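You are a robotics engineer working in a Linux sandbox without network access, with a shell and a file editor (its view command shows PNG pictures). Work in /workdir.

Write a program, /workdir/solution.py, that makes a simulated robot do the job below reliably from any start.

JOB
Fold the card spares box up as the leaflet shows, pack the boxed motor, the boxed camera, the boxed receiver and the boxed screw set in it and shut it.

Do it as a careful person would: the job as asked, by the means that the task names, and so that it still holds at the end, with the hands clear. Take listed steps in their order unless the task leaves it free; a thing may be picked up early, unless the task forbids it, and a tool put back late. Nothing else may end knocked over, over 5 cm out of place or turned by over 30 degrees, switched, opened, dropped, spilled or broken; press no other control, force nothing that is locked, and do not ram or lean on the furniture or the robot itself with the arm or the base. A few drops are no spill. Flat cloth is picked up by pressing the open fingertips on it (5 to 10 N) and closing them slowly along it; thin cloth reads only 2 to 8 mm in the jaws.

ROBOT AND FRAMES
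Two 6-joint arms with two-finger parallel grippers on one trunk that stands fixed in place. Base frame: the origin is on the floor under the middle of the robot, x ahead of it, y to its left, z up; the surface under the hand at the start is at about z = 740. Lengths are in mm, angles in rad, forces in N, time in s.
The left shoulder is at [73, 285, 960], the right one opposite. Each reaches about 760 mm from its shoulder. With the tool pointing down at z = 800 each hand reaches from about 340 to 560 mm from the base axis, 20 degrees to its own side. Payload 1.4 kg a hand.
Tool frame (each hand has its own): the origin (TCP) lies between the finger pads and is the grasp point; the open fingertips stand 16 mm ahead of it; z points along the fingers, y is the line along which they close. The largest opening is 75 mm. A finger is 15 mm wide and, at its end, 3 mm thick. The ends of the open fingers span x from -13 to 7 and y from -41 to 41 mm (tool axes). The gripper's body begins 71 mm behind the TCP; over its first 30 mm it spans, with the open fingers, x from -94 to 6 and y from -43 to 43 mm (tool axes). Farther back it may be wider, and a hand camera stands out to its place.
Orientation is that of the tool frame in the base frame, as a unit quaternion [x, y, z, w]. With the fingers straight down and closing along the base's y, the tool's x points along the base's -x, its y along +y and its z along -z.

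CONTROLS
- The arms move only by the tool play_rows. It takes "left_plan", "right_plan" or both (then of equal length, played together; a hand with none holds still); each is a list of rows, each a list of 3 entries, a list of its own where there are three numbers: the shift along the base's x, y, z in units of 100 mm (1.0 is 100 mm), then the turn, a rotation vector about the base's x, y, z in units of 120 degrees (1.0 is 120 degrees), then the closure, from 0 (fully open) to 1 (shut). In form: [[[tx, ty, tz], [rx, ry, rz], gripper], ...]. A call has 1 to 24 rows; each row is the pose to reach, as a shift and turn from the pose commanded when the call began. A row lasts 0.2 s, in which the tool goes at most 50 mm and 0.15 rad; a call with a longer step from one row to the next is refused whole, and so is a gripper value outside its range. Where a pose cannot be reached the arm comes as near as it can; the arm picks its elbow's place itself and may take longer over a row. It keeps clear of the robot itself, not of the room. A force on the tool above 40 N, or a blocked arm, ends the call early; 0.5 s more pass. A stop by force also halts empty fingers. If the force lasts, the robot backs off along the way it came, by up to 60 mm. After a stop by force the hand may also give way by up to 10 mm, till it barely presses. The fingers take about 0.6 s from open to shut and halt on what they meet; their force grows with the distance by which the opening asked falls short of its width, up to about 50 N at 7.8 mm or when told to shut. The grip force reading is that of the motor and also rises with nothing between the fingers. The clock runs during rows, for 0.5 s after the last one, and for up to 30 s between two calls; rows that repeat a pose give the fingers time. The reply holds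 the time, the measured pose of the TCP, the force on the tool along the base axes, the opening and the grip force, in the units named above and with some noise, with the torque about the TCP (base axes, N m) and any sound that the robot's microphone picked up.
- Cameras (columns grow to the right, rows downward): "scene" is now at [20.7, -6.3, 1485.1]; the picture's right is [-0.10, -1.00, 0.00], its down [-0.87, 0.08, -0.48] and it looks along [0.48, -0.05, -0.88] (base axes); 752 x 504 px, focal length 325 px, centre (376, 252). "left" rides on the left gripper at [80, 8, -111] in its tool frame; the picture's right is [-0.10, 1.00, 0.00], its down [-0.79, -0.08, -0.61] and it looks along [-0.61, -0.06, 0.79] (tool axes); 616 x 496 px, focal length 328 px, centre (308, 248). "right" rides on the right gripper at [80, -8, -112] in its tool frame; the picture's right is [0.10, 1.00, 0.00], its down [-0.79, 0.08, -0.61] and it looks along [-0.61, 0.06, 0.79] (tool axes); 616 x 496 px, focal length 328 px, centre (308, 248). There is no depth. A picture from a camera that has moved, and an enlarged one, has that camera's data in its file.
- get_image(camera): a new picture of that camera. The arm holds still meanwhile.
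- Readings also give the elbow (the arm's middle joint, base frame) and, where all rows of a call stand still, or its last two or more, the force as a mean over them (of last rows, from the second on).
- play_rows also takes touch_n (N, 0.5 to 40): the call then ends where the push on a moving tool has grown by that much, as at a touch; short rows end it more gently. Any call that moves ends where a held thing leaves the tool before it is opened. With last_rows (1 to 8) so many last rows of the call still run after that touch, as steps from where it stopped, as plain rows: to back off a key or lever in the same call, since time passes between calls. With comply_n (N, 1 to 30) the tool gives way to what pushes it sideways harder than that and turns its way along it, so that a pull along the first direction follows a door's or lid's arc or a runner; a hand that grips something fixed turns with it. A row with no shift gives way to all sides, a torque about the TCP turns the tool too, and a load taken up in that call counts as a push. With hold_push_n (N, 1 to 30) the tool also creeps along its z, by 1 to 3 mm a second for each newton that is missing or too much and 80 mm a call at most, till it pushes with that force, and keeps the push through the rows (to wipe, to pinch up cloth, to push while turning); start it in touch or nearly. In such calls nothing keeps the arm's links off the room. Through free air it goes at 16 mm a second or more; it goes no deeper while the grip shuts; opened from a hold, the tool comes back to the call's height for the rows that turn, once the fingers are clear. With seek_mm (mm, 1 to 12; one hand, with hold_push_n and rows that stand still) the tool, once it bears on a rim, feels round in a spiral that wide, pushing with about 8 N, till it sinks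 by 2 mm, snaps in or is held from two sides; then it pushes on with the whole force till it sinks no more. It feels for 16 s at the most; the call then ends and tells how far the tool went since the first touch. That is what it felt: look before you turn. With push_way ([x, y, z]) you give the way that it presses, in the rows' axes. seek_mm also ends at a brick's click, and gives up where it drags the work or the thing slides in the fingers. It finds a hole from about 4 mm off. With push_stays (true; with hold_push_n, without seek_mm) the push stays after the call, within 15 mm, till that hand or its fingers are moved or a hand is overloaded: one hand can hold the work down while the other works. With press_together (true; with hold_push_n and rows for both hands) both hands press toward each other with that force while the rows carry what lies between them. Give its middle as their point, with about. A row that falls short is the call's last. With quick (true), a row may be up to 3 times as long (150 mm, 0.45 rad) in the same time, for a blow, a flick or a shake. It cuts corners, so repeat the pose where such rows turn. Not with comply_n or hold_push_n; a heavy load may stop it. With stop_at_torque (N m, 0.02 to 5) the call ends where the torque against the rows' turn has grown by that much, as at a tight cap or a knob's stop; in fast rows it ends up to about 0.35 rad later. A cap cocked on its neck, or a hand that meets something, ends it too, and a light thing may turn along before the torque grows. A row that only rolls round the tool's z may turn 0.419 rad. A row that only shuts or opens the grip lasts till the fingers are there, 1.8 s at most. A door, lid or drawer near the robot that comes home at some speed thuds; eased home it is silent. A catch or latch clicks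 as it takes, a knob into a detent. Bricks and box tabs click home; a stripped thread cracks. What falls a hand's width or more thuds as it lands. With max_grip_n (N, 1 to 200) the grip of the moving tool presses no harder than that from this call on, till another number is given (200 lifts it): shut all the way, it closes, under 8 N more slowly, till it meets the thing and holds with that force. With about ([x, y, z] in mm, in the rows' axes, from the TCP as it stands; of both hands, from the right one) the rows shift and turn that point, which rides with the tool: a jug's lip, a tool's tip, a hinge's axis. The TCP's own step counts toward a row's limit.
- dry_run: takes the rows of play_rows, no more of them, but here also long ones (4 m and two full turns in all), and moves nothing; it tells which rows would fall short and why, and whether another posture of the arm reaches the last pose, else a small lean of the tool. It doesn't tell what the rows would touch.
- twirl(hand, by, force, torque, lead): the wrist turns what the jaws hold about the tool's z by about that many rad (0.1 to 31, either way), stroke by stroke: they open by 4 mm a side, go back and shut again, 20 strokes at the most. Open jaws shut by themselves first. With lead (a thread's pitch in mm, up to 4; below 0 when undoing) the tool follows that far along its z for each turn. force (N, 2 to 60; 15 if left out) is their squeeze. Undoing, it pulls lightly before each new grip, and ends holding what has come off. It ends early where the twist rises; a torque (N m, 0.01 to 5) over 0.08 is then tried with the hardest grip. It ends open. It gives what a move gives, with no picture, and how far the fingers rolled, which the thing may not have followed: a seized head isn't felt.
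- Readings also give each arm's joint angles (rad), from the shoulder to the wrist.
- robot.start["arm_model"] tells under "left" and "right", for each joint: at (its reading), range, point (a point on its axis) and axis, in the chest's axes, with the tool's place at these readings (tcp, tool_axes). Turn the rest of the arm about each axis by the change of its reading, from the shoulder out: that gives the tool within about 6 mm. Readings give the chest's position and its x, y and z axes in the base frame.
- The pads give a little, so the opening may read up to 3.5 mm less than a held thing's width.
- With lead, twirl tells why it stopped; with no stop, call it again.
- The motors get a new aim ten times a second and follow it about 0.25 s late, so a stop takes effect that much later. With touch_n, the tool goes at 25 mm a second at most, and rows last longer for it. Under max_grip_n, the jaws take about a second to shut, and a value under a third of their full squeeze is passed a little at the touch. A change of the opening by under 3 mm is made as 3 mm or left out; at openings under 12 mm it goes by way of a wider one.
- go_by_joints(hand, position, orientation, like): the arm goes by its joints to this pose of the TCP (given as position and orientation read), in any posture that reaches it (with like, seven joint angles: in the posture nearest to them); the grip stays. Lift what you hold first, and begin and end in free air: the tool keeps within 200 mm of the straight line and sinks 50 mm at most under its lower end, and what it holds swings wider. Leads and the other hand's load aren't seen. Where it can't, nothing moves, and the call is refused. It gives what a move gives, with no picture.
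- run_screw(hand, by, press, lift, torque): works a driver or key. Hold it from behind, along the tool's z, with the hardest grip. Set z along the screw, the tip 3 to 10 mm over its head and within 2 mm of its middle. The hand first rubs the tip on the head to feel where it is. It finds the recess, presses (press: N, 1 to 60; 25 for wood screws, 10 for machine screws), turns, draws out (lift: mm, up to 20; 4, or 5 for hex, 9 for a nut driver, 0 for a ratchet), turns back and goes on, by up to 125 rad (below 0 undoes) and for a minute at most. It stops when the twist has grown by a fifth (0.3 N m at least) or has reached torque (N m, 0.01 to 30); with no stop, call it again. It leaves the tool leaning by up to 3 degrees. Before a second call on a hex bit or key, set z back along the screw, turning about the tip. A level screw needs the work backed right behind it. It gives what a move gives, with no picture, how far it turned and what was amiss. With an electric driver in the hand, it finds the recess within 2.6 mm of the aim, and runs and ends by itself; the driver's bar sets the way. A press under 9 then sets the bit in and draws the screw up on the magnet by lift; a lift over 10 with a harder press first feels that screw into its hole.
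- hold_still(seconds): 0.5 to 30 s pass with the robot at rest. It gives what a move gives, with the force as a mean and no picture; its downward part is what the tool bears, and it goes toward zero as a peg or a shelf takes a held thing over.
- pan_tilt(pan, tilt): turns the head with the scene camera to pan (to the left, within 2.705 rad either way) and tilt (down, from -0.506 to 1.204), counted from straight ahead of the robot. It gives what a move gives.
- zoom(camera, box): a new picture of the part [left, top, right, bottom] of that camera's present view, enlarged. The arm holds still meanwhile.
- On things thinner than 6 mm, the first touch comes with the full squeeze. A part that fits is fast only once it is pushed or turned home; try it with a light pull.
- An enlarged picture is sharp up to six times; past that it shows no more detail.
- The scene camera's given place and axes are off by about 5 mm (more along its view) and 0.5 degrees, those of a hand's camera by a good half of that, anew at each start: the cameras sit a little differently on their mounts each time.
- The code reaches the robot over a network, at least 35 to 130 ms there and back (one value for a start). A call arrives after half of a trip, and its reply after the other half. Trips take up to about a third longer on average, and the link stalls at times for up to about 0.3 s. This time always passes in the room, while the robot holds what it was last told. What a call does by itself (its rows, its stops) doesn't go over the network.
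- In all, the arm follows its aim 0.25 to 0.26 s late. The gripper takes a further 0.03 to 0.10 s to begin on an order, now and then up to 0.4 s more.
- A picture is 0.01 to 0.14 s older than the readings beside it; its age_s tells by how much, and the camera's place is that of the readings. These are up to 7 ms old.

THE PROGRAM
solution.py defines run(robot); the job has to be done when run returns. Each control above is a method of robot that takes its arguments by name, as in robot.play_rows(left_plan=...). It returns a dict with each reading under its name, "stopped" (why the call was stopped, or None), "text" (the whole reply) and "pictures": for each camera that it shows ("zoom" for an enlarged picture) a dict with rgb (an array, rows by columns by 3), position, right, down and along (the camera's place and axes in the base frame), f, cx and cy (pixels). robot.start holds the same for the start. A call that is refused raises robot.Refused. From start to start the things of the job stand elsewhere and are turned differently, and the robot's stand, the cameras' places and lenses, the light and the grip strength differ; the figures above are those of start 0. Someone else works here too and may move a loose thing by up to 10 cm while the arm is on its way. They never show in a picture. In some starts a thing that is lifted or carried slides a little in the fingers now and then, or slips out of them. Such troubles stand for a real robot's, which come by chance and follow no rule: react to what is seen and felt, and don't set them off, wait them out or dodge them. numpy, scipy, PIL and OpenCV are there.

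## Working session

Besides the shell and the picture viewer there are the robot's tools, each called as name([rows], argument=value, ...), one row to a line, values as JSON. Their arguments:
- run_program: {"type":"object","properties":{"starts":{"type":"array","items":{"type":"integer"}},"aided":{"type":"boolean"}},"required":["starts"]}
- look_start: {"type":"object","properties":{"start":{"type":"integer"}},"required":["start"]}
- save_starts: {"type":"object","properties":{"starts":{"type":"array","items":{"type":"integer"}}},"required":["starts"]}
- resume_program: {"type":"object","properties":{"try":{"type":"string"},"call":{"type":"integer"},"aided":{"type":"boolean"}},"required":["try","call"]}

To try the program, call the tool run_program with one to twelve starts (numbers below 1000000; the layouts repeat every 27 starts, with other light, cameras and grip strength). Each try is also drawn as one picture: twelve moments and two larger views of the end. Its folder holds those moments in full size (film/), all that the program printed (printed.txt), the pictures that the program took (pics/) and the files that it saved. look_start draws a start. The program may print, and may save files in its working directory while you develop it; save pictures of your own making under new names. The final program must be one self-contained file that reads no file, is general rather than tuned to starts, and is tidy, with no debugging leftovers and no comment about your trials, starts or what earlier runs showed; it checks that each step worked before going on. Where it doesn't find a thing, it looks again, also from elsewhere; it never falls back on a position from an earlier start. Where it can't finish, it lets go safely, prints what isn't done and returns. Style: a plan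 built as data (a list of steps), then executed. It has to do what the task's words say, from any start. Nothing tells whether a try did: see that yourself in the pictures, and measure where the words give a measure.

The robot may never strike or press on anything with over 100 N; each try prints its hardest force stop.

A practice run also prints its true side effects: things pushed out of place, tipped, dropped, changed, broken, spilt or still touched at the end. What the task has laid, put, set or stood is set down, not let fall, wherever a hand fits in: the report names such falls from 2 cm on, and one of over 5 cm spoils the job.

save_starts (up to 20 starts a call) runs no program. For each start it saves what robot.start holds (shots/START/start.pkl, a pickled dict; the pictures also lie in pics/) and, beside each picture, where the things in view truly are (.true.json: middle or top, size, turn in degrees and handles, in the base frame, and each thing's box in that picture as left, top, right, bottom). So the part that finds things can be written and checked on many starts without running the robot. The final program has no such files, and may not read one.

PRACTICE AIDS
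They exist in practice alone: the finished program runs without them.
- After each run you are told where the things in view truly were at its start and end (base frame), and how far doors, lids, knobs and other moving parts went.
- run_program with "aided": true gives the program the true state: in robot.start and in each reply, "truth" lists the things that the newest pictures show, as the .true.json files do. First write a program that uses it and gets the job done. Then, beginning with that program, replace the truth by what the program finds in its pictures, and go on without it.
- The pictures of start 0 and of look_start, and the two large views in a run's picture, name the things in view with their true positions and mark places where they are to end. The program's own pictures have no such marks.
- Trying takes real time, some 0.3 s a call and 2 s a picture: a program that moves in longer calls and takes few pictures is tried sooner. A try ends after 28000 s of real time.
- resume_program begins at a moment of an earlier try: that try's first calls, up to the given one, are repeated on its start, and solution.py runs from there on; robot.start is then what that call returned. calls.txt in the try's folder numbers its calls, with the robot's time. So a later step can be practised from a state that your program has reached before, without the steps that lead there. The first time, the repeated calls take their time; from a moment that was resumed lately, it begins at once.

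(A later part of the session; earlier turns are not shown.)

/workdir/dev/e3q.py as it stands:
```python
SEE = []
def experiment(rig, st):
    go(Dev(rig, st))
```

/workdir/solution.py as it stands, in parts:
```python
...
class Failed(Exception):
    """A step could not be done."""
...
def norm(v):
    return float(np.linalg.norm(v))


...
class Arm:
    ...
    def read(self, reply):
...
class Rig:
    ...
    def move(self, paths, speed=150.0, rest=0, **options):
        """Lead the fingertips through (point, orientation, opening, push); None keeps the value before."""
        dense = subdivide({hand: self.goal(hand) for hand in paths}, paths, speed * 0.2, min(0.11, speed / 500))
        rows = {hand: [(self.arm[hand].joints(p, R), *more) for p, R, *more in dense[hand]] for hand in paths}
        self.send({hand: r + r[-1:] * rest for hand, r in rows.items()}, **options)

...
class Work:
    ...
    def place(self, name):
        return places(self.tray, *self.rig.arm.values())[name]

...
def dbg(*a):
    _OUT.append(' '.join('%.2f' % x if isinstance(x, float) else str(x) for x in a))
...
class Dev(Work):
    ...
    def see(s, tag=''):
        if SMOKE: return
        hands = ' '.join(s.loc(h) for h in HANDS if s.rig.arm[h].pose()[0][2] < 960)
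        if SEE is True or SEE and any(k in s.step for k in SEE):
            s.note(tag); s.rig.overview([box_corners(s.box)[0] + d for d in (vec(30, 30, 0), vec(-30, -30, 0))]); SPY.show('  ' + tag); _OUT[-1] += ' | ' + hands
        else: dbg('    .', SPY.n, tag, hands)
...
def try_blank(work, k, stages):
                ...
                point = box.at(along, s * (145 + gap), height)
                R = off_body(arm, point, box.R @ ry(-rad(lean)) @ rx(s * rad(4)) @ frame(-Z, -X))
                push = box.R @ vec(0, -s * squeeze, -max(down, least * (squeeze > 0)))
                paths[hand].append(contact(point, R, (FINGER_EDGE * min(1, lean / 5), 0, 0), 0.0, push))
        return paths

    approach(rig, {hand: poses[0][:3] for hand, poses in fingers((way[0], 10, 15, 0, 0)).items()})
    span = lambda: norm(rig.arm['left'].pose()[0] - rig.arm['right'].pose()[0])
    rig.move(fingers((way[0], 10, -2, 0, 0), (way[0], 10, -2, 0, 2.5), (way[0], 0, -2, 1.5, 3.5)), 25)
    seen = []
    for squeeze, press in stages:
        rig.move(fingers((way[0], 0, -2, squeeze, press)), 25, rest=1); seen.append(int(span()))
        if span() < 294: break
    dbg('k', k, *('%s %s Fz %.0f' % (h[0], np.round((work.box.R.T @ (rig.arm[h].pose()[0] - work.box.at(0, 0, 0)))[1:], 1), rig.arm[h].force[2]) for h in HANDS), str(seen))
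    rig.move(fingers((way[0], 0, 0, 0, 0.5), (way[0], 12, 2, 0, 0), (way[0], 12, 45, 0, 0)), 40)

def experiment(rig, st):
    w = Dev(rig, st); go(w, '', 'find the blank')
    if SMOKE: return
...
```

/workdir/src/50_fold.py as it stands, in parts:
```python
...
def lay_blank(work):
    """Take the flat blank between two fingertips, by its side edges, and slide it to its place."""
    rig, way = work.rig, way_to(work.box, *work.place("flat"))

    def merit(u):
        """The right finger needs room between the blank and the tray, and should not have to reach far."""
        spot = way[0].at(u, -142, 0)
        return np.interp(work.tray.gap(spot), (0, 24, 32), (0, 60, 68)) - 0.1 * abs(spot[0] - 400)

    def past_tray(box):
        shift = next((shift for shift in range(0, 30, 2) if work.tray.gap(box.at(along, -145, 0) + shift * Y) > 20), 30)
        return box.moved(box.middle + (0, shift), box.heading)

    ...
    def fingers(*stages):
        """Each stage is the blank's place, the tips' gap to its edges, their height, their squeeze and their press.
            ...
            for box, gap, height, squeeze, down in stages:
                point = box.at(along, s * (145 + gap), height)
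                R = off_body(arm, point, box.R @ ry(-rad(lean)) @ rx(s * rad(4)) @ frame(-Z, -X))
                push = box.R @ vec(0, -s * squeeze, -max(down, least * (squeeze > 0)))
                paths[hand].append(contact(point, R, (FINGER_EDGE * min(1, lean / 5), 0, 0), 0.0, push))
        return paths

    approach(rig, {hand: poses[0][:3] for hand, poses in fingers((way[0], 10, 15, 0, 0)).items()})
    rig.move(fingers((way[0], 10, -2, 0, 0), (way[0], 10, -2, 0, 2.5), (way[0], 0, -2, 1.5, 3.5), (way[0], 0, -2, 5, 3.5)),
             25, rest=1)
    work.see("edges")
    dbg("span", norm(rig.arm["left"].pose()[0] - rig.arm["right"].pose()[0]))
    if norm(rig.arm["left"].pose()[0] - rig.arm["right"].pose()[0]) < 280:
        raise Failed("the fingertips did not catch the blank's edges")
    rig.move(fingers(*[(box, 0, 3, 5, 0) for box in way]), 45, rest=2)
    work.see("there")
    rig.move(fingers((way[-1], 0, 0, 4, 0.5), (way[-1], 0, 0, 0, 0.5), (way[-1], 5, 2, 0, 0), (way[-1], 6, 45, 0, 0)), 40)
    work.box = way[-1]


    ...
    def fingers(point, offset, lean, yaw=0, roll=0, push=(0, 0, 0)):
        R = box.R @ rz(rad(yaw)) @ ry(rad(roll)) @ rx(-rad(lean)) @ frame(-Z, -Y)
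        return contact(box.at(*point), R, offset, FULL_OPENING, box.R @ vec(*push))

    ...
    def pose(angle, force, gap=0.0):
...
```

run_program(starts=[285,277,270], aided=true)

```text
start 285: the program ran to its end; ended at 208 s after 105 calls; force stops 0; side effects: none; picture: runs/093_start285/film.png
truly, at the start (base frame, mm): card spares box middle [432.0, 197.0, 741.0], turned -103.0 degrees; boxed motor middle [334.0, -89.0, 759.0], turned -89.0 degrees; card spares box inside top [434.0, 197.0, 743.0], turned -103.0 degrees; boxed camera middle [342.0, -178.0, 758.0], turned -81.0 degrees; boxed receiver middle [425.0, -82.0, 754.0], turned -88.0 degrees; boxed screw set middle [434.0, -172.0, 755.0], turned -81.0 degrees; order tray middle [384.0, -130.0, 745.0], turned -85.0 degrees; card spares box wall top middle [310.0, 226.0, 741.0], turned to -0.0 degrees (shut 90.0, open 0.0); card spares box inner wall middle [285.0, 231.0, 741.0], turned to 0.0 degrees (shut 90.0, open 0.0); card spares box right front ear middle [306.0, 104.0, 741.0], turned to -0.0 degrees (shut 90.0, open 0.0); card spares box front wall middle [335.0, 220.0, 741.0], turned to -0.0 degrees (shut 90.0, open 0.0); card spares box right side middle [405.0, 81.0, 741.0], turned to 0.0 degrees (shut 90.0, open 0.0); card spares box left front ear middle [360.0, 336.0, 741.0], turned to -0.0 degrees (shut 90.0, open 0.0); card spares box left side middle [459.0, 313.0, 741.0], turned to 0.0 degrees (shut 90.0, open 0.0); card spares box right back ear middle [501.0, 59.0, 741.0], turned to 0.0 degrees (shut 90.0, open 0.0); card spares box back wall middle [529.0, 175.0, 741.0], turned to -0.0 degrees (shut 90.0, open 0.0)
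truly, at the end (base frame, mm): card spares box middle [453.0, 241.0, 742.0], turned -108.0 degrees; boxed motor middle [334.0, -89.0, 759.0], turned -89.0 degrees; card spares box inside top [455.0, 241.0, 743.0], turned -108.0 degrees; boxed camera middle [342.0, -178.0, 758.0], turned -81.0 degrees; boxed receiver middle [425.0, -82.0, 754.0], turned -88.0 degrees; boxed screw set middle [434.0, -172.0, 755.0], turned -81.0 degrees; card spares box inner wall middle [310.0, 288.0, 742.0], turned to -0.0 degrees (shut 90.0, open 0.0); card spares box wall top middle [334.0, 280.0, 742.0], turned to -0.0 degrees (shut 90.0, open 0.0); card spares box front wall middle [359.0, 272.0, 742.0], turned to 0.0 degrees (shut 90.0, open 0.0); card spares box left front ear middle [393.0, 386.0, 742.0], turned to 0.0 degrees (shut 90.0, open 0.0); card spares box right front ear middle [320.0, 160.0, 742.0], turned to 0.0 degrees (shut 90.0, open 0.0); card spares box left side middle [490.0, 355.0, 742.0], turned to -0.0 degrees (shut 90.0, open 0.0); order tray middle [384.0, -130.0, 745.0], turned -85.0 degrees; card spares box right side middle [416.0, 128.0, 742.0], turned to -0.0 degrees (shut 90.0, open 0.0); card spares box back wall middle [548.0, 211.0, 742.0], turned to -0.0 degrees (shut 90.0, open 0.0); card spares box left back ear middle [584.0, 324.0, 742.0], turned to 0.0 degrees (shut 90.0, open 0.0)
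truly, parts that move: card spares box wall top turns from 90 (shut) to 0 (open) degrees: -0 at the start, -0 to -0 on the way, -0 at the end; card spares box inner wall turns from 90 (shut) to 0 (open) degrees: 0 at the start, 0 to 0 on the way, -0 at the end; card spares box right front ear turns from 90 (shut) to 0 (open) degrees: -0 at the start, -0 to -0 on the way, 0 at the end; card spares box front wall turns from 90 (shut) to 0 (open) degrees: -0 at the start, -0 to -0 on the way, 0 at the end; card spares box right side turns from 90 (shut) to 0 (open) degrees: 0 at the start, 0 to 0.1 on the way, -0 at the end; card spares box left front ear turns from 90 (shut) to 0 (open) degrees: -0 at the start, -0 to -0 on the way, 0 at the end; card spares box left side turns from 90 (shut) to 0 (open) degrees: 0 at the start, 0 to 0 on the way, -0 at the end; card spares box right back ear turns from 90 (shut) to 0 (open) degrees: 0 at the start, 0 to 0 on the way, 0 at the end

start 277: the program ran to its end; ended at 205 s after 106 calls; force stops 0; side effects: none; picture: runs/093_start277/film.png
truly, at the start (base frame, mm): card spares box middle [456.0, 159.0, 741.0], turned -121.0 degrees; boxed motor middle [351.0, -80.0, 759.0], turned -91.0 degrees; card spares box inside top [457.0, 158.0, 743.0], turned -121.0 degrees; boxed camera middle [355.0, -170.0, 758.0], turned -84.0 degrees; boxed receiver middle [443.0, -78.0, 754.0], turned -91.0 degrees; boxed screw set middle [447.0, -168.0, 755.0], turned -84.0 degrees; card spares box right front ear middle [307.0, 111.0, 741.0], turned to -0.0 degrees (shut 90.0, open 0.0); card spares box front wall middle [371.0, 211.0, 741.0], turned to -0.0 degrees (shut 90.0, open 0.0); card spares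 box right side middle [394.0, 57.0, 741.0], turned to 0.0 degrees (shut 90.0, open 0.0); card spares box wall top middle [349.0, 224.0, 741.0], turned to -0.0 degrees (shut 90.0, open 0.0); card spares box inner wall middle [328.0, 238.0, 741.0], turned to 0.0 degrees (shut 90.0, open 0.0); order tray middle [399.0, -124.0, 745.0], turned -88.0 degrees; card spares box right back ear middle [478.0, 6.0, 741.0], turned to 0.0 degrees (shut 90.0, open 0.0); card spares box left front ear middle [431.0, 314.0, 741.0], turned to -0.0 degrees (shut 90.0, open 0.0); card spares box back wall middle [541.0, 107.0, 741.0], turned to -0.0 degrees (shut 90.0, open 0.0); card spares box left side middle [518.0, 261.0, 741.0], turned to 0.0 degrees (shut 90.0, open 0.0)
truly, at the end (base frame, mm): card spares box middle [485.0, 191.0, 742.0], turned -123.0 degrees; boxed motor middle [351.0, -80.0, 759.0], turned -91.0 degrees; card spares box inside top [486.0, 190.0, 743.0], turned -123.0 degrees; boxed camera middle [355.0, -170.0, 758.0], turned -84.0 degrees; boxed receiver middle [443.0, -78.0, 754.0], turned -91.0 degrees; boxed screw set middle [447.0, -168.0, 755.0], turned -84.0 degrees; card spares box inner wall middle [359.0, 274.0, 742.0], turned to 0.0 degrees (shut 90.0, open 0.0); card spares box wall top middle [381.0, 260.0, 742.0], turned to 0.0 degrees (shut 90.0, open 0.0); card spares box front wall middle [402.0, 246.0, 742.0], turned to 0.0 degrees (shut 90.0, open 0.0); card spares box left front ear middle [466.0, 346.0, 742.0], turned to 0.0 degrees (shut 90.0, open 0.0); card spares box right front ear middle [335.0, 148.0, 742.0], turned to 0.0 degrees (shut 90.0, open 0.0); order tray middle [399.0, -124.0, 745.0], turned -88.0 degrees; card spares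 box left side middle [551.0, 290.0, 742.0], turned to -0.0 degrees (shut 90.0, open 0.0); card spares box right side middle [419.0, 91.0, 742.0], turned to -0.0 degrees (shut 90.0, open 0.0); landing pad middle [607.0, -263.0, 764.0], its own corners [[616.0, -269.0, 741.0], [533.0, -175.0, 750.0], [596.0, -212.0, 830.0], [711.0, -377.0, 741.0]], 19% lying open; card spares box back wall middle [568.0, 136.0, 742.0], turned to -0.0 degrees (shut 90.0, open 0.0)
truly, parts that move: card spares box right front ear turns from 90 (shut) to 0 (open) degrees: -0 at the start, -0 to -0 on the way, 0 at the end; card spares box front wall turns from 90 (shut) to 0 (open) degrees: -0 at the start, -0 to -0 on the way, 0 at the end; card spares box right side turns from 90 (shut) to 0 (open) degrees: 0 at the start, -0.1 to 0.1 on the way, -0 at the end; card spares box wall top turns from 90 (shut) to 0 (open) degrees: -0 at the start, -0 to -0 on the way, 0 at the end; card spares box inner wall turns from 90 (shut) to 0 (open) degrees: 0 at the start, 0 to 0 on the way, 0 at the end; card spares box right back ear turns from 90 (shut) to 0 (open) degrees: 0 at the start, 0 to 0 on the way, 0 at the end; card spares box left front ear turns from 90 (shut) to 0 (open) degrees: -0 at the start, -0 to -0 on the way, 0 at the end; card spares box back wall turns from 90 (shut) to 0 (open) degrees: -0 at the start, -0 to -0 on the way, -0 at the end

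start 270: the program ran to its end; ended at 190 s after 104 calls; force stops 0; side effects: none; picture: runs/093_start270/film.png
truly, at the start (base frame, mm): card spares box middle [415.0, 50.0, 741.0], turned -67.0 degrees; boxed motor middle [338.0, -191.0, 759.0], turned -84.0 degrees; card spares box inside top [416.0, 50.0, 743.0], turned -67.0 degrees; boxed camera middle [354.0, -279.0, 758.0], turned -76.0 degrees; boxed receiver middle [429.0, -176.0, 754.0], turned -83.0 degrees; boxed screw set middle [445.0, -265.0, 755.0], turned -76.0 degrees; order tray middle [392.0, -228.0, 745.0], turned -80.0 degrees; card spares box wall top middle [300.0, 0.0, 741.0], turned to -0.0 degrees (shut 90.0, open 0.0); card spares box inner wall middle [277.0, -10.0, 741.0], turned to 0.0 degrees (shut 90.0, open 0.0); card spares box front wall middle [324.0, 10.0, 741.0], turned to -0.0 degrees (shut 90.0, open 0.0); card spares box left front ear middle [274.0, 119.0, 741.0], turned to -0.0 degrees (shut 90.0, open 0.0); card spares box left side middle [368.0, 159.0, 741.0], turned to 0.0 degrees (shut 90.0, open 0.0); card spares box right front ear middle [368.0, -100.0, 741.0], turned to -0.0 degrees (shut 90.0, open 0.0); landing pad middle [607.0, -363.0, 764.0], its own corners [[616.0, -369.0, 741.0], [533.0, -275.0, 750.0], [596.0, -312.0, 830.0], [711.0, -477.0, 741.0]], 19% lying open; card spares box right side middle [462.0, -60.0, 741.0], turned to 0.0 degrees (shut 90.0, open 0.0); card spares box back wall middle [506.0, 89.0, 741.0], turned to -0.0 degrees (shut 90.0, open 0.0)
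truly, at the end (base frame, mm): card spares box middle [426.0, 26.0, 742.0], turned -69.0 degrees; boxed motor middle [338.0, -206.0, 759.0], turned -82.0 degrees; card spares box inside top [427.0, 26.0, 743.0], turned -69.0 degrees; boxed camera middle [356.0, -294.0, 758.0], turned -75.0 degrees; boxed receiver middle [428.0, -189.0, 754.0], turned -82.0 degrees; boxed screw set middle [446.0, -277.0, 755.0], turned -74.0 degrees; order tray middle [392.0, -242.0, 745.0], turned -78.0 degrees; card spares box left side middle [383.0, 137.0, 742.0], turned to -0.0 degrees (shut 90.0, open 0.0); card spares box right front ear middle [373.0, -122.0, 742.0], turned to 0.1 degrees (shut 90.0, open 0.0); card spares box left front ear middle [288.0, 101.0, 742.0], turned to 0.0 degrees (shut 90.0, open 0.0); card spares box left back ear middle [476.0, 172.0, 742.0], turned to 0.0 degrees (shut 90.0, open 0.0); landing pad middle [607.0, -363.0, 764.0], its own corners [[616.0, -369.0, 741.0], [533.0, -275.0, 750.0], [596.0, -312.0, 830.0], [711.0, -477.0, 741.0]], 19% lying open; card spares box left lid wing middle [570.0, 197.0, 742.0], turned to 0.0 degrees (shut 90.0, open 0.0); card spares box right side middle [468.0, -86.0, 742.0], turned to -0.0 degrees (shut 90.0, open 0.0); card spares box inner wall middle [285.0, -28.0, 742.0], turned to -0.0 degrees (shut 90.0, open 0.0); card spares box wall top middle [309.0, -19.0, 742.0], turned to -0.0 degrees (shut 90.0, open 0.0)
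truly, parts that move: card spares box wall top turns from 90 (shut) to 0 (open) degrees: -0 at the start, -0 to -0 on the way, -0 at the end; card spares box inner wall turns from 90 (shut) to 0 (open) degrees: 0 at the start, 0 to 0 on the way, -0 at the end; card spares box front wall turns from 90 (shut) to 0 (open) degrees: -0 at the start, -0 to -0 on the way, 0 at the end; card spares box left front ear turns from 90 (shut) to 0 (open) degrees: -0 at the start, -0 to -0 on the way, 0 at the end; card spares box left side turns from 90 (shut) to 0 (open) degrees: 0 at the start, 0 to 0 on the way, -0 at the end; card spares box right front ear turns from 90 (shut) to 0 (open) degrees: -0 at the start, -0 to 0.1 on the way, 0.1 at the end; card spares box right side turns from 90 (shut) to 0 (open) degrees: 0 at the start, 0 to 0 on the way, -0 at the end; card spares box back wall turns from 90 (shut) to 0 (open) degrees: -0 at the start, -0 to -0 on the way, -0 at the end
```

```bash
cd /workdir; cp keep/solution_088_clean.py solution.py; for s in 285 277 270; do echo $s; ALL=1 dev/oo 093_start$s | grep "^k" | cut -c1-120; done
```

```text
285
k A l [143.4 1.9] Fz 0 r [-142.9 3.8] Fz 0 [306, 306, 286]
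k B l [153.3 0. ] Fz 11 r [-132.5 3.9] Fz 1 [307, 307, 307, 285]
k C l [152.7 0.2] Fz 9 r [-132.5 4.1] Fz 2 [306, 306, 285]
k A l [152. 1.9] Fz 1 r [-133.7 5.1] Fz 2 [305, 305, 285]
k B l [151.9 -0.4] Fz 11 r [-132.8 4.7] Fz 3 [306, 306, 284]
k C l [152.2 0. ] Fz 7 r [-132.6 5.2] Fz 1 [307, 307, 306, 284]
277
k A l [151.4 3.4] Fz 4 r [-114.6 7.1] Fz 0 [307, 266]
k B l [152.2 2. ] Fz 11 r [-133.6 3.1] Fz 3 [307, 285]
k C l [153.1 2.2] Fz 10 r [-132.3 5.4] Fz 1 [308, 285]
k A l [140.3 3.9] Fz 2 r [-147.1 4.1] Fz 1 [309, 310, 299, 287]
k B l [152.2 1.9] Fz 10 r [-133.7 3.9] Fz 2 [307, 307, 307, 306, 302, 285]
k C l [154.3 2.3] Fz 10 r [-130. 4.4] Fz 0 [309, 309, 307, 304, 284]
270
k A l [141.4 1.6] Fz -1 r [-143.9 3.1] Fz 1 [307, 297, 285]
k B l [139.8 1.6] Fz 3 r [-152.4 1.4] Fz 9 [307, 306, 298, 295, 292]
k C l [137. 0.3] Fz 2 r [-152.6 1.2] Fz 8 [305, 289]
k A l [140. 1.] Fz 2 r [-152. 3.1] Fz 7 [306, 292]
k B l [139.1 1.3] Fz 5 r [-152.5 1.4] Fz 9 [307, 306, 296, 291]
k C l [142.4 1.1] Fz 4 r [-151.5 1.7] Fz 6 [303, 303, 293]
```

```bash
cd /workdir; python3 - <<'EOF'
p='/workdir/src/50_fold.py'; s=open(p).read()
a=s.index('    rig.move(fingers((way[0], 10, -2, 0, 0)'); b=s.index('        raise Failed("the fingertips did not catch')
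s=s[:a]+'''    rig.move(fingers((way[0], 10, -2, 0, 0), (way[0], 10, -2, 0, 2.5), (way[0], 0, -2, 1.5, 3.5)), 25)
    for squeeze in np.linspace(4, 7.5, 6):
        rig.move(fingers((way[0], 0, -2, squeeze, 5)), 25, rest=1)
        span = norm(rig.arm["left"].pose()[0] - rig.arm["right"].pose()[0])
        if span < 294:
            break
    work.see("edges")
    dbg("span", span)
    if span < 280:
'''+s[b:]
s=s.replace('''    """Take the flat blank between two fingertips, by its side edges, and slide it to its place."""''',
'''    """Take the flat blank between two fingertips, by its side edges, and slide it to its place.

    The tips are kept pressed on the table, and squeeze only as hard as it takes them to slide up to the edges.
    """''')
open(p,'w').write(s)
EOF
export OMP_NUM_THREADS=1 OPENBLAS_NUM_THREADS=1; LAY="0" dev/go dev/e3q.py 2>&1 | tail -2; python3 dev/final.py && python3 -c "import solution; print('ok')"; diff keep/solution_088_clean.py solution.py; cp solution.py keep/solution_094_clean.py; cp -r src keep/src_094
```

```text
hands aim shut_lid 0:3 (1) finger/finger
smoke done 430 calls 4382 rows
2285 lines; longest [129, 130, 130] over 130: 0
ok
1279c1279,1282
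<     """Take the flat blank between two fingertips, by its side edges, and slide it to its place."""
---
>     """Take the flat blank between two fingertips, by its side edges, and slide it to its place.
> 
>     The tips are kept pressed on the table, and squeeze only as hard as it takes them to slide up to the edges.
>     """
1312,1314c1315,1321
<     rig.move(fingers((way[0], 10, -2, 0, 0), (way[0], 10, -2, 0, 2.5), (way[0], 0, -2, 1.5, 3.5), (way[0], 0, -2, 5, 3.5)),
<              25, rest=1)
<     if norm(rig.arm["left"].pose()[0] - rig.arm["right"].pose()[0]) < 280:
---
>     rig.move(fingers((way[0], 10, -2, 0, 0), (way[0], 10, -2, 0, 2.5), (way[0], 0, -2, 1.5, 3.5)), 25)
>     for squeeze in np.linspace(4, 7.5, 6):
>         rig.move(fingers((way[0], 0, -2, squeeze, 5)), 25, rest=1)
>         span = norm(rig.arm["left"].pose()[0] - rig.arm["right"].pose()[0])
>         if span < 294:
>             break
>     if span < 280:
```

run_program(starts=[294,295,296,297,300,304,306,307,312,314,316,318], aided=false)

```text
start 294: the program ran to its end; ended at 1261 s after 464 calls; force stops 0; side effects: none; picture: runs/094_start294/film.png
truly, at the start (base frame, mm): card spares box middle [415.0, 155.0, 741.0], turned -78.0 degrees; boxed motor middle [300.0, -114.0, 759.0], turned -91.0 degrees; card spares box inside top [417.0, 155.0, 743.0], turned -78.0 degrees; boxed camera middle [304.0, -204.0, 758.0], turned -83.0 degrees; boxed receiver middle [392.0, -111.0, 754.0], turned -91.0 degrees; boxed screw set middle [396.0, -201.0, 755.0], turned -83.0 degrees; card spares box front wall middle [318.0, 135.0, 741.0], turned to -0.0 degrees (shut 90.0, open 0.0); card spares box wall top middle [293.0, 129.0, 741.0], turned to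 -0.0 degrees (shut 90.0, open 0.0); card spares box inner wall middle [268.0, 124.0, 741.0], turned to 0.0 degrees (shut 90.0, open 0.0); card spares box right front ear middle [340.0, 18.0, 741.0], turned to -0.0 degrees (shut 90.0, open 0.0); card spares box right side middle [439.0, 38.0, 741.0], turned to 0.0 degrees (shut 90.0, open 0.0); card spares box left front ear middle [291.0, 250.0, 741.0], turned to -0.0 degrees (shut 90.0, open 0.0); card spares box left side middle [391.0, 272.0, 741.0], turned to 0.0 degrees (shut 90.0, open 0.0); order tray middle [348.0, -157.0, 745.0], turned -87.0 degrees; card spares box back wall middle [512.0, 175.0, 741.0], turned to -0.0 degrees (shut 90.0, open 0.0); card spares box right back ear middle [536.0, 59.0, 741.0], turned to 0.0 degrees (shut 90.0, open 0.0)
truly, at the end (base frame, mm): card spares box middle [370.0, 102.0, 742.0], turned -87.0 degrees; card spares box inside top [372.0, 102.0, 743.0], turned -87.0 degrees; boxed receiver middle [406.0, 142.0, 753.0], turned -87.0 degrees; card spares box left side middle [365.0, 198.0, 764.0], turned to 90.1 degrees (shut 90.0, open 0.0); card spares box left lid wing middle [370.0, 195.0, 767.0], turned to 88.3 degrees (shut 90.0, open 0.0); card spares box left back ear middle [440.0, 177.0, 764.0], turned to 89.4 degrees (shut 90.0, open 0.0); order tray middle [348.0, -157.0, 745.0], turned -87.0 degrees; card spares box wall top middle [297.0, 98.0, 786.0], turned to 95.1 degrees (shut 90.0, open 0.0); card spares box lid middle [377.0, 102.0, 784.0], turned to 94.4 degrees (shut 90.0, open 0.0); card spares box lid flap middle [304.0, 99.0, 764.0], turned to 83.5 degrees (shut 90.0, open 0.0); card spares box inner wall middle [300.0, 98.0, 764.0], turned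 to 85.5 degrees (shut 90.0, open 0.0); card spares box front wall middle [293.0, 98.0, 764.0], turned to 89.4 degrees (shut 90.0, open 0.0); landing pad middle [558.0, -313.0, 764.0], its own corners [[566.0, -319.0, 741.0], [483.0, -225.0, 750.0], [546.0, -262.0, 830.0], [661.0, -427.0, 741.0]], 19% lying open; card spares box back wall middle [448.0, 106.0, 764.0], turned to 87.3 degrees (shut 90.0, open 0.0); card spares box right front ear middle [300.0, 30.0, 764.0], turned to 89.6 degrees (shut 90.0, open 0.0); card spares box right back ear middle [447.0, 35.0, 764.0], turned to 89.4 degrees (shut 90.0, open 0.0)
truly, parts that move: card spares box front wall turns from 90 (shut) to 0 (open) degrees: -0 at the start, -0 to 96.8 on the way, 89.4 at the end; card spares box wall top turns from 90 (shut) to 0 (open) degrees: -0 at the start, -0 to 97.3 on the way, 95.1 at the end; card spares box inner wall turns from 90 (shut) to 0 (open) degrees: 0 at the start, 0 to 111.3 on the way, 85.5 at the end; card spares box right front ear turns from 90 (shut) to 0 (open) degrees: -0 at the start, -24.7 to 159.2 on the way, 89.6 at the end; card spares box right side turns from 90 (shut) to 0 (open) degrees: 0 at the start, 0 to 146.5 on the way, 89.8 at the end; card spares box left front ear turns from 90 (shut) to 0 (open) degrees: -0 at the start, -23.7 to 138.6 on the way, 89.6 at the end; card spares box left side turns from 90 (shut) to 0 (open) degrees: 0 at the start, 0 to 146.2 on the way, 90.1 at the end; card spares box back wall turns from 90 (shut) to 0 (open) degrees: -0 at the start, -0 to 90.7 on the way, 87.3 at the end
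The box is folded, packed and shut.

start 295: the program ran to its end; ended at 1263 s after 483 calls; force stops 0; side effects: none; picture: runs/094_start295/film.png
truly, at the start (base frame, mm): card spares box middle [390.0, 115.0, 741.0], turned -105.0 degrees; boxed motor middle [301.0, -103.0, 759.0], turned -93.0 degrees; card spares box inside top [391.0, 115.0, 743.0], turned -105.0 degrees; boxed camera middle [302.0, -193.0, 758.0], turned -86.0 degrees; boxed receiver middle [393.0, -104.0, 754.0], turned -93.0 degrees; boxed screw set middle [394.0, -194.0, 755.0], turned -86.0 degrees; card spares box right front ear middle [261.0, 26.0, 741.0], turned to -0.0 degrees (shut 90.0, open 0.0); card spares box front wall middle [294.0, 140.0, 741.0], turned to -0.0 degrees (shut 90.0, open 0.0); card spares box wall top middle [269.0, 147.0, 741.0], turned to -0.0 degrees (shut 90.0, open 0.0); card spares box inner wall middle [244.0, 153.0, 741.0], turned to 0.0 degrees (shut 90.0, open 0.0); card spares box right side middle [360.0, 0.0, 741.0], turned to 0.0 degrees (shut 90.0, open 0.0); order tray middle [348.0, -148.0, 745.0], turned -89.0 degrees; card spares box right back ear middle [455.0, -25.0, 741.0], turned to 0.0 degrees (shut 90.0, open 0.0); card spares box left front ear middle [321.0, 256.0, 741.0], turned to -0.0 degrees (shut 90.0, open 0.0); card spares box back wall middle [486.0, 90.0, 741.0], turned to -0.0 degrees (shut 90.0, open 0.0); card spares box left side middle [420.0, 231.0, 741.0], turned to 0.0 degrees (shut 90.0, open 0.0)
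truly, at the end (base frame, mm): card spares box middle [368.0, 103.0, 741.0], turned -86.0 degrees; boxed motor middle [344.0, 139.0, 758.0], turned -87.0 degrees; card spares box inside top [369.0, 103.0, 743.0], turned -86.0 degrees; boxed receiver middle [402.0, 143.0, 753.0], turned -86.0 degrees; boxed screw set middle [406.0, 67.0, 754.0], turned -86.0 degrees; card spares box left lid wing middle [365.0, 196.0, 770.0], turned to 87.7 degrees (shut 90.0, open 0.0); card spares box left side middle [361.0, 200.0, 764.0], turned to 89.9 degrees (shut 90.0, open 0.0); card spares box left front ear middle [290.0, 166.0, 764.0], turned to 89.6 degrees (shut 90.0, open 0.0); order tray middle [348.0, -148.0, 745.0], turned -89.0 degrees; card spares box left back ear middle [436.0, 179.0, 764.0], turned to 89.4 degrees (shut 90.0, open 0.0); card spares box wall top middle [294.0, 98.0, 786.0], turned to 95.0 degrees (shut 90.0, open 0.0); card spares box lid middle [375.0, 104.0, 787.0], turned to 92.1 degrees (shut 90.0, open 0.0); landing pad middle [557.0, -313.0, 764.0], its own corners [[566.0, -319.0, 741.0], [483.0, -225.0, 750.0], [546.0, -262.0, 830.0], [661.0, -427.0, 741.0]], 19% lying open; card spares box lid flap middle [302.0, 99.0, 770.0], turned to 85.9 degrees (shut 90.0, open 0.0); card spares box inner wall middle [297.0, 98.0, 764.0], turned to 85.5 degrees (shut 90.0, open 0.0); card spares box front wall middle [291.0, 98.0, 764.0], turned to 89.4 degrees (shut 90.0, open 0.0)
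truly, parts that move: card spares box right front ear turns from 90 (shut) to 0 (open) degrees: -0 at the start, -27.3 to 155.8 on the way, 89.6 at the end; card spares box front wall turns from 90 (shut) to 0 (open) degrees: -0 at the start, -0 to 92.6 on the way, 89.4 at the end; card spares box wall top turns from 90 (shut) to 0 (open) degrees: -0 at the start, -0 to 97.7 on the way, 95 at the end; card spares box inner wall turns from 90 (shut) to 0 (open) degrees: 0 at the start, 0 to 109.4 on the way, 85.5 at the end; card spares box right side turns from 90 (shut) to 0 (open) degrees: 0 at the start, 0 to 147.3 on the way, 90 at the end; card spares box right back ear turns from 90 (shut) to 0 (open) degrees: 0 at the start, -27.8 to 166 on the way, 89.4 at the end; card spares box left front ear turns from 90 (shut) to 0 (open) degrees: -0 at the start, -21.1 to 140.5 on the way, 89.6 at the end; card spares box back wall turns from 90 (shut) to 0 (open) degrees: -0 at the start, -0 to 90.6 on the way, 87.1 at the end
The box is folded, packed and shut.

start 296: the program ran to its end; ended at 1235 s after 464 calls; force stops 0; side effects: none; picture: runs/094_start296/film.png
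truly, at the start (base frame, mm): card spares box middle [423.0, 204.0, 741.0], turned -96.0 degrees; boxed motor middle [345.0, -73.0, 759.0], turned -100.0 degrees; card spares box inside top [425.0, 204.0, 743.0], turned -96.0 degrees; boxed camera middle [335.0, -163.0, 758.0], turned -92.0 degrees; boxed receiver middle [436.0, -85.0, 754.0], turned -100.0 degrees; boxed screw set middle [426.0, -174.0, 755.0], turned -92.0 degrees; order tray middle [386.0, -124.0, 745.0], turned -96.0 degrees; card spares box right front ear middle [309.0, 97.0, 741.0], turned to -0.0 degrees (shut 90.0, open 0.0); card spares box inner wall middle [273.0, 220.0, 741.0], turned to 0.0 degrees (shut 90.0, open 0.0); card spares box wall top middle [299.0, 218.0, 741.0], turned to -0.0 degrees (shut 90.0, open 0.0); card spares box right side middle [410.0, 86.0, 741.0], turned to 0.0 degrees (shut 90.0, open 0.0); card spares box front wall middle [324.0, 215.0, 741.0], turned to -0.0 degrees (shut 90.0, open 0.0); card spares box right back ear middle [508.0, 75.0, 741.0], turned to 0.0 degrees (shut 90.0, open 0.0); card spares box left front ear middle [335.0, 333.0, 741.0], turned to -0.0 degrees (shut 90.0, open 0.0); landing pad middle [607.0, -263.0, 764.0], its own corners [[616.0, -269.0, 741.0], [533.0, -175.0, 750.0], [596.0, -212.0, 830.0], [711.0, -377.0, 741.0]], 19% lying open; card spares box back wall middle [522.0, 193.0, 741.0], turned to -0.0 degrees (shut 90.0, open 0.0)
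truly, at the end (base frame, mm): card spares box middle [361.0, 138.0, 742.0], turned -81.0 degrees; card spares box inside top [363.0, 139.0, 743.0], turned -81.0 degrees; boxed receiver middle [393.0, 181.0, 753.0], turned -82.0 degrees; card spares box left lid wing middle [351.0, 231.0, 768.0], turned to 87.7 degrees (shut 90.0, open 0.0); card spares box left side middle [346.0, 234.0, 764.0], turned to 90.0 degrees (shut 90.0, open 0.0); card spares box left front ear middle [278.0, 194.0, 764.0], turned to 89.6 degrees (shut 90.0, open 0.0); card spares box left back ear middle [423.0, 220.0, 764.0], turned to 89.4 degrees (shut 90.0, open 0.0); card spares box lid middle [368.0, 139.0, 785.0], turned to 93.7 degrees (shut 90.0, open 0.0); card spares box wall top middle [289.0, 127.0, 786.0], turned to 95.1 degrees (shut 90.0, open 0.0); card spares box lid flap middle [296.0, 128.0, 766.0], turned to 84.3 degrees (shut 90.0, open 0.0); card spares box inner wall middle [292.0, 127.0, 764.0], turned to 85.5 degrees (shut 90.0, open 0.0); card spares box front wall middle [286.0, 126.0, 764.0], turned to 89.4 degrees (shut 90.0, open 0.0); card spares box back wall middle [438.0, 150.0, 764.0], turned to 87.2 degrees (shut 90.0, open 0.0); order tray middle [386.0, -124.0, 745.0], turned -96.0 degrees; card spares box right front ear middle [300.0, 60.0, 764.0], turned to 89.6 degrees (shut 90.0, open 0.0); card spares box right back ear middle [445.0, 80.0, 764.0], turned to 89.4 degrees (shut 90.0, open 0.0)
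truly, parts that move: card spares box right front ear turns from 90 (shut) to 0 (open) degrees: -0 at the start, -19.3 to 156.7 on the way, 89.6 at the end; card spares box inner wall turns from 90 (shut) to 0 (open) degrees: 0 at the start, 0 to 109.6 on the way, 85.5 at the end; card spares box wall top turns from 90 (shut) to 0 (open) degrees: -0 at the start, -0 to 97.6 on the way, 95.1 at the end; card spares box right side turns from 90 (shut) to 0 (open) degrees: 0 at the start, 0 to 144.6 on the way, 89.8 at the end; card spares box front wall turns from 90 (shut) to 0 (open) degrees: -0 at the start, -0 to 96.2 on the way, 89.4 at the end; card spares box right back ear turns from 90 (shut) to 0 (open) degrees: 0 at the start, -19.7 to 167.1 on the way, 89.4 at the end; card spares box left front ear turns from 90 (shut) to 0 (open) degrees: -0 at the start, -21.7 to 137.1 on the way, 89.6 at the end; card spares box back wall turns from 90 (shut) to 0 (open) degrees: -0 at the start, -0 to 90.7 on the way, 87.2 at the end
The box is folded, packed and shut.

start 297: the program ran to its end; ended at 1230 s after 467 calls; force stops 0; side effects: none; picture: runs/094_start297/film.png
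truly, at the start (base frame, mm): card spares box middle [415.0, 50.0, 741.0], turned -67.0 degrees; boxed motor middle [338.0, -191.0, 759.0], turned -84.0 degrees; card spares box inside top [416.0, 50.0, 743.0], turned -67.0 degrees; boxed camera middle [354.0, -279.0, 758.0], turned -76.0 degrees; boxed receiver middle [429.0, -176.0, 754.0], turned -83.0 degrees; boxed screw set middle [445.0, -265.0, 755.0], turned -76.0 degrees; card spares box wall top middle [300.0, 0.0, 741.0], turned to -0.0 degrees (shut 90.0, open 0.0); card spares box inner wall middle [277.0, -10.0, 741.0], turned to 0.0 degrees (shut 90.0, open 0.0); card spares box front wall middle [324.0, 10.0, 741.0], turned to -0.0 degrees (shut 90.0, open 0.0); order tray middle [392.0, -228.0, 745.0], turned -80.0 degrees; card spares box left front ear middle [274.0, 119.0, 741.0], turned to -0.0 degrees (shut 90.0, open 0.0); card spares box left side middle [368.0, 159.0, 741.0], turned to 0.0 degrees (shut 90.0, open 0.0); card spares box right front ear middle [368.0, -100.0, 741.0], turned to -0.0 degrees (shut 90.0, open 0.0); card spares box right side middle [462.0, -60.0, 741.0], turned to 0.0 degrees (shut 90.0, open 0.0); landing pad middle [607.0, -363.0, 764.0], its own corners [[616.0, -369.0, 741.0], [533.0, -275.0, 750.0], [596.0, -312.0, 830.0], [711.0, -477.0, 741.0]], 19% lying open; card spares box back wall middle [506.0, 89.0, 741.0], turned to -0.0 degrees (shut 90.0, open 0.0)
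truly, at the end (base frame, mm): card spares box middle [358.0, 46.0, 741.0], turned -92.0 degrees; boxed motor middle [337.0, 84.0, 758.0], turned -92.0 degrees; card spares box inside top [360.0, 46.0, 743.0], turned -92.0 degrees; boxed camera middle [335.0, 10.0, 757.0], turned -92.0 degrees; boxed receiver middle [398.0, 81.0, 753.0], turned -92.0 degrees; boxed screw set middle [395.0, 7.0, 754.0], turned -92.0 degrees; order tray middle [392.0, -229.0, 745.0], turned -80.0 degrees; card spares box left side middle [361.0, 142.0, 764.0], turned to 89.8 degrees (shut 90.0, open 0.0); card spares box left lid wing middle [366.0, 138.0, 766.0], turned to 87.7 degrees (shut 90.0, open 0.0); card spares box left back ear middle [434.0, 115.0, 764.0], turned to 89.4 degrees (shut 90.0, open 0.0); card spares box wall top middle [285.0, 48.0, 786.0], turned to 95.0 degrees (shut 90.0, open 0.0); card spares box lid middle [365.0, 46.0, 783.0], turned to 95.3 degrees (shut 90.0, open 0.0); card spares box front wall middle [281.0, 48.0, 764.0], turned to 89.4 degrees (shut 90.0, open 0.0); card spares box inner wall middle [288.0, 48.0, 764.0], turned to 85.5 degrees (shut 90.0, open 0.0); card spares box lid flap middle [292.0, 48.0, 762.0], turned to 82.6 degrees (shut 90.0, open 0.0); card spares box right side middle [355.0, -51.0, 764.0], turned to 89.8 degrees (shut 90.0, open 0.0)
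truly, parts that move: card spares box wall top turns from 90 (shut) to 0 (open) degrees: -0 at the start, -0 to 97.6 on the way, 95 at the end; card spares box inner wall turns from 90 (shut) to 0 (open) degrees: 0 at the start, 0 to 108.7 on the way, 85.5 at the end; card spares box front wall turns from 90 (shut) to 0 (open) degrees: -0 at the start, -0 to 96 on the way, 89.4 at the end; card spares box left front ear turns from 90 (shut) to 0 (open) degrees: -0 at the start, -18.9 to 137.2 on the way, 89.6 at the end; card spares box left side turns from 90 (shut) to 0 (open) degrees: 0 at the start, 0 to 144.4 on the way, 89.8 at the end; card spares box right front ear turns from 90 (shut) to 0 (open) degrees: -0 at the start, -25.6 to 156.2 on the way, 89.6 at the end; card spares box right side turns from 90 (shut) to 0 (open) degrees: 0 at the start, 0 to 146.8 on the way, 89.8 at the end; card spares box back wall turns from 90 (shut) to 0 (open) degrees: -0 at the start, -0 to 90.6 on the way, 87.3 at the end
The box is folded, packed and shut.

start 300: the program ran to its end; ended at 1275 s after 480 calls; force stops 1, the hardest at 40 N; side effects: none; picture: runs/094_start300/film.png
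truly, at the start (base frame, mm): card spares box middle [448.0, 150.0, 741.0], turned -94.0 degrees; boxed motor middle [325.0, -58.0, 759.0], turned -93.0 degrees; card spares box inside top [450.0, 150.0, 743.0], turned -94.0 degrees; boxed camera middle [326.0, -148.0, 758.0], turned -86.0 degrees; boxed receiver middle [417.0, -59.0, 754.0], turned -93.0 degrees; boxed screw set middle [418.0, -149.0, 755.0], turned -85.0 degrees; card spares box front wall middle [349.0, 157.0, 741.0], turned to -0.0 degrees (shut 90.0, open 0.0); card spares box wall top middle [323.0, 159.0, 741.0], turned to -0.0 degrees (shut 90.0, open 0.0); card spares box inner wall middle [298.0, 160.0, 741.0], turned to 0.0 degrees (shut 90.0, open 0.0); order tray middle [372.0, -104.0, 745.0], turned -89.0 degrees; card spares box left front ear middle [355.0, 276.0, 741.0], turned to -0.0 degrees (shut 90.0, open 0.0); card spares box left side middle [456.0, 269.0, 741.0], turned to 0.0 degrees (shut 90.0, open 0.0); card spares box right front ear middle [339.0, 38.0, 741.0], turned to -0.0 degrees (shut 90.0, open 0.0); card spares box right side middle [440.0, 32.0, 741.0], turned to 0.0 degrees (shut 90.0, open 0.0); card spares box back wall middle [547.0, 144.0, 741.0], turned to -0.0 degrees (shut 90.0, open 0.0); card spares box left back ear middle [555.0, 262.0, 741.0], turned to 0.0 degrees (shut 90.0, open 0.0)
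truly, at the end (base frame, mm): card spares box middle [359.0, 151.0, 741.0], turned -80.0 degrees; card spares box inside top [360.0, 151.0, 743.0], turned -80.0 degrees; boxed receiver middle [391.0, 195.0, 753.0], turned -80.0 degrees; boxed screw set middle [402.0, 122.0, 754.0], turned -80.0 degrees; card spares box left side middle [342.0, 246.0, 764.0], turned to 90.0 degrees (shut 90.0, open 0.0); card spares box left lid wing middle [347.0, 243.0, 766.0], turned to 87.9 degrees (shut 90.0, open 0.0); card spares box left front ear middle [274.0, 205.0, 764.0], turned to 89.6 degrees (shut 90.0, open 0.0); card spares box left back ear middle [419.0, 234.0, 764.0], turned to 89.4 degrees (shut 90.0, open 0.0); card spares box wall top middle [286.0, 138.0, 786.0], turned to 95.0 degrees (shut 90.0, open 0.0); card spares box lid middle [365.0, 152.0, 783.0], turned to 95.1 degrees (shut 90.0, open 0.0); card spares box inner wall middle [289.0, 139.0, 764.0], turned to 85.5 degrees (shut 90.0, open 0.0); card spares box front wall middle [283.0, 138.0, 764.0], turned to 89.4 degrees (shut 90.0, open 0.0); card spares box lid flap middle [294.0, 140.0, 762.0], turned to 82.8 degrees (shut 90.0, open 0.0); card spares box back wall middle [435.0, 165.0, 764.0], turned to 87.3 degrees (shut 90.0, open 0.0); order tray middle [372.0, -103.0, 745.0], turned -89.0 degrees; card spares box right front ear middle [298.0, 71.0, 764.0], turned to 89.6 degrees (shut 90.0, open 0.0)
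truly, parts that move: card spares box front wall turns from 90 (shut) to 0 (open) degrees: -0 at the start, -0 to 95.1 on the way, 89.4 at the end; card spares box wall top turns from 90 (shut) to 0 (open) degrees: -0 at the start, -0 to 97.8 on the way, 95 at the end; card spares box inner wall turns from 90 (shut) to 0 (open) degrees: 0 at the start, 0 to 108.2 on the way, 85.5 at the end; card spares box left front ear turns from 90 (shut) to 0 (open) degrees: -0 at the start, -24.3 to 139.9 on the way, 89.6 at the end; card spares box left side turns from 90 (shut) to 0 (open) degrees: 0 at the start, -0.1 to 146.4 on the way, 90 at the end; card spares box right front ear turns from 90 (shut) to 0 (open) degrees: -0 at the start, -24.7 to 156.9 on the way, 89.6 at the end; card spares box right side turns from 90 (shut) to 0 (open) degrees: 0 at the start, -0.1 to 146.6 on the way, 89.8 at the end; card spares box back wall turns from 90 (shut) to 0 (open) degrees: -0 at the start, -0.1 to 90.7 on the way, 87.3 at the end
fold the right side up: stopped in row 8 (left hand): the force on the tool passed its limit at 40 N (the readings are from after the stop); the commanded pose is now the measured one
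The box is folded, packed and shut.

start 304: the program ran to its end; ended at 1246 s after 465 calls; force stops 0; side effects: none; picture: runs/094_start304/film.png
truly, at the start (base frame, mm): card spares box middle [456.0, 159.0, 741.0], turned -121.0 degrees; boxed motor middle [351.0, -80.0, 759.0], turned -91.0 degrees; card spares box inside top [457.0, 158.0, 743.0], turned -121.0 degrees; boxed camera middle [355.0, -170.0, 758.0], turned -84.0 degrees; boxed receiver middle [443.0, -78.0, 754.0], turned -91.0 degrees; boxed screw set middle [447.0, -168.0, 755.0], turned -84.0 degrees; order tray middle [399.0, -124.0, 745.0], turned -88.0 degrees; card spares box right front ear middle [307.0, 111.0, 741.0], turned to -0.0 degrees (shut 90.0, open 0.0); card spares box wall top middle [349.0, 224.0, 741.0], turned to -0.0 degrees (shut 90.0, open 0.0); card spares box front wall middle [371.0, 211.0, 741.0], turned to -0.0 degrees (shut 90.0, open 0.0); card spares box inner wall middle [328.0, 238.0, 741.0], turned to 0.0 degrees (shut 90.0, open 0.0); card spares box right side middle [394.0, 57.0, 741.0], turned to 0.0 degrees (shut 90.0, open 0.0); card spares box right back ear middle [478.0, 6.0, 741.0], turned to 0.0 degrees (shut 90.0, open 0.0); landing pad middle [607.0, -263.0, 764.0], its own corners [[616.0, -269.0, 741.0], [533.0, -175.0, 750.0], [596.0, -212.0, 830.0], [711.0, -377.0, 741.0]], 19% lying open; card spares box left front ear middle [431.0, 314.0, 741.0], turned to -0.0 degrees (shut 90.0, open 0.0); card spares box right lid wing middle [566.0, -36.0, 741.0], turned to 0.0 degrees (shut 90.0, open 0.0)
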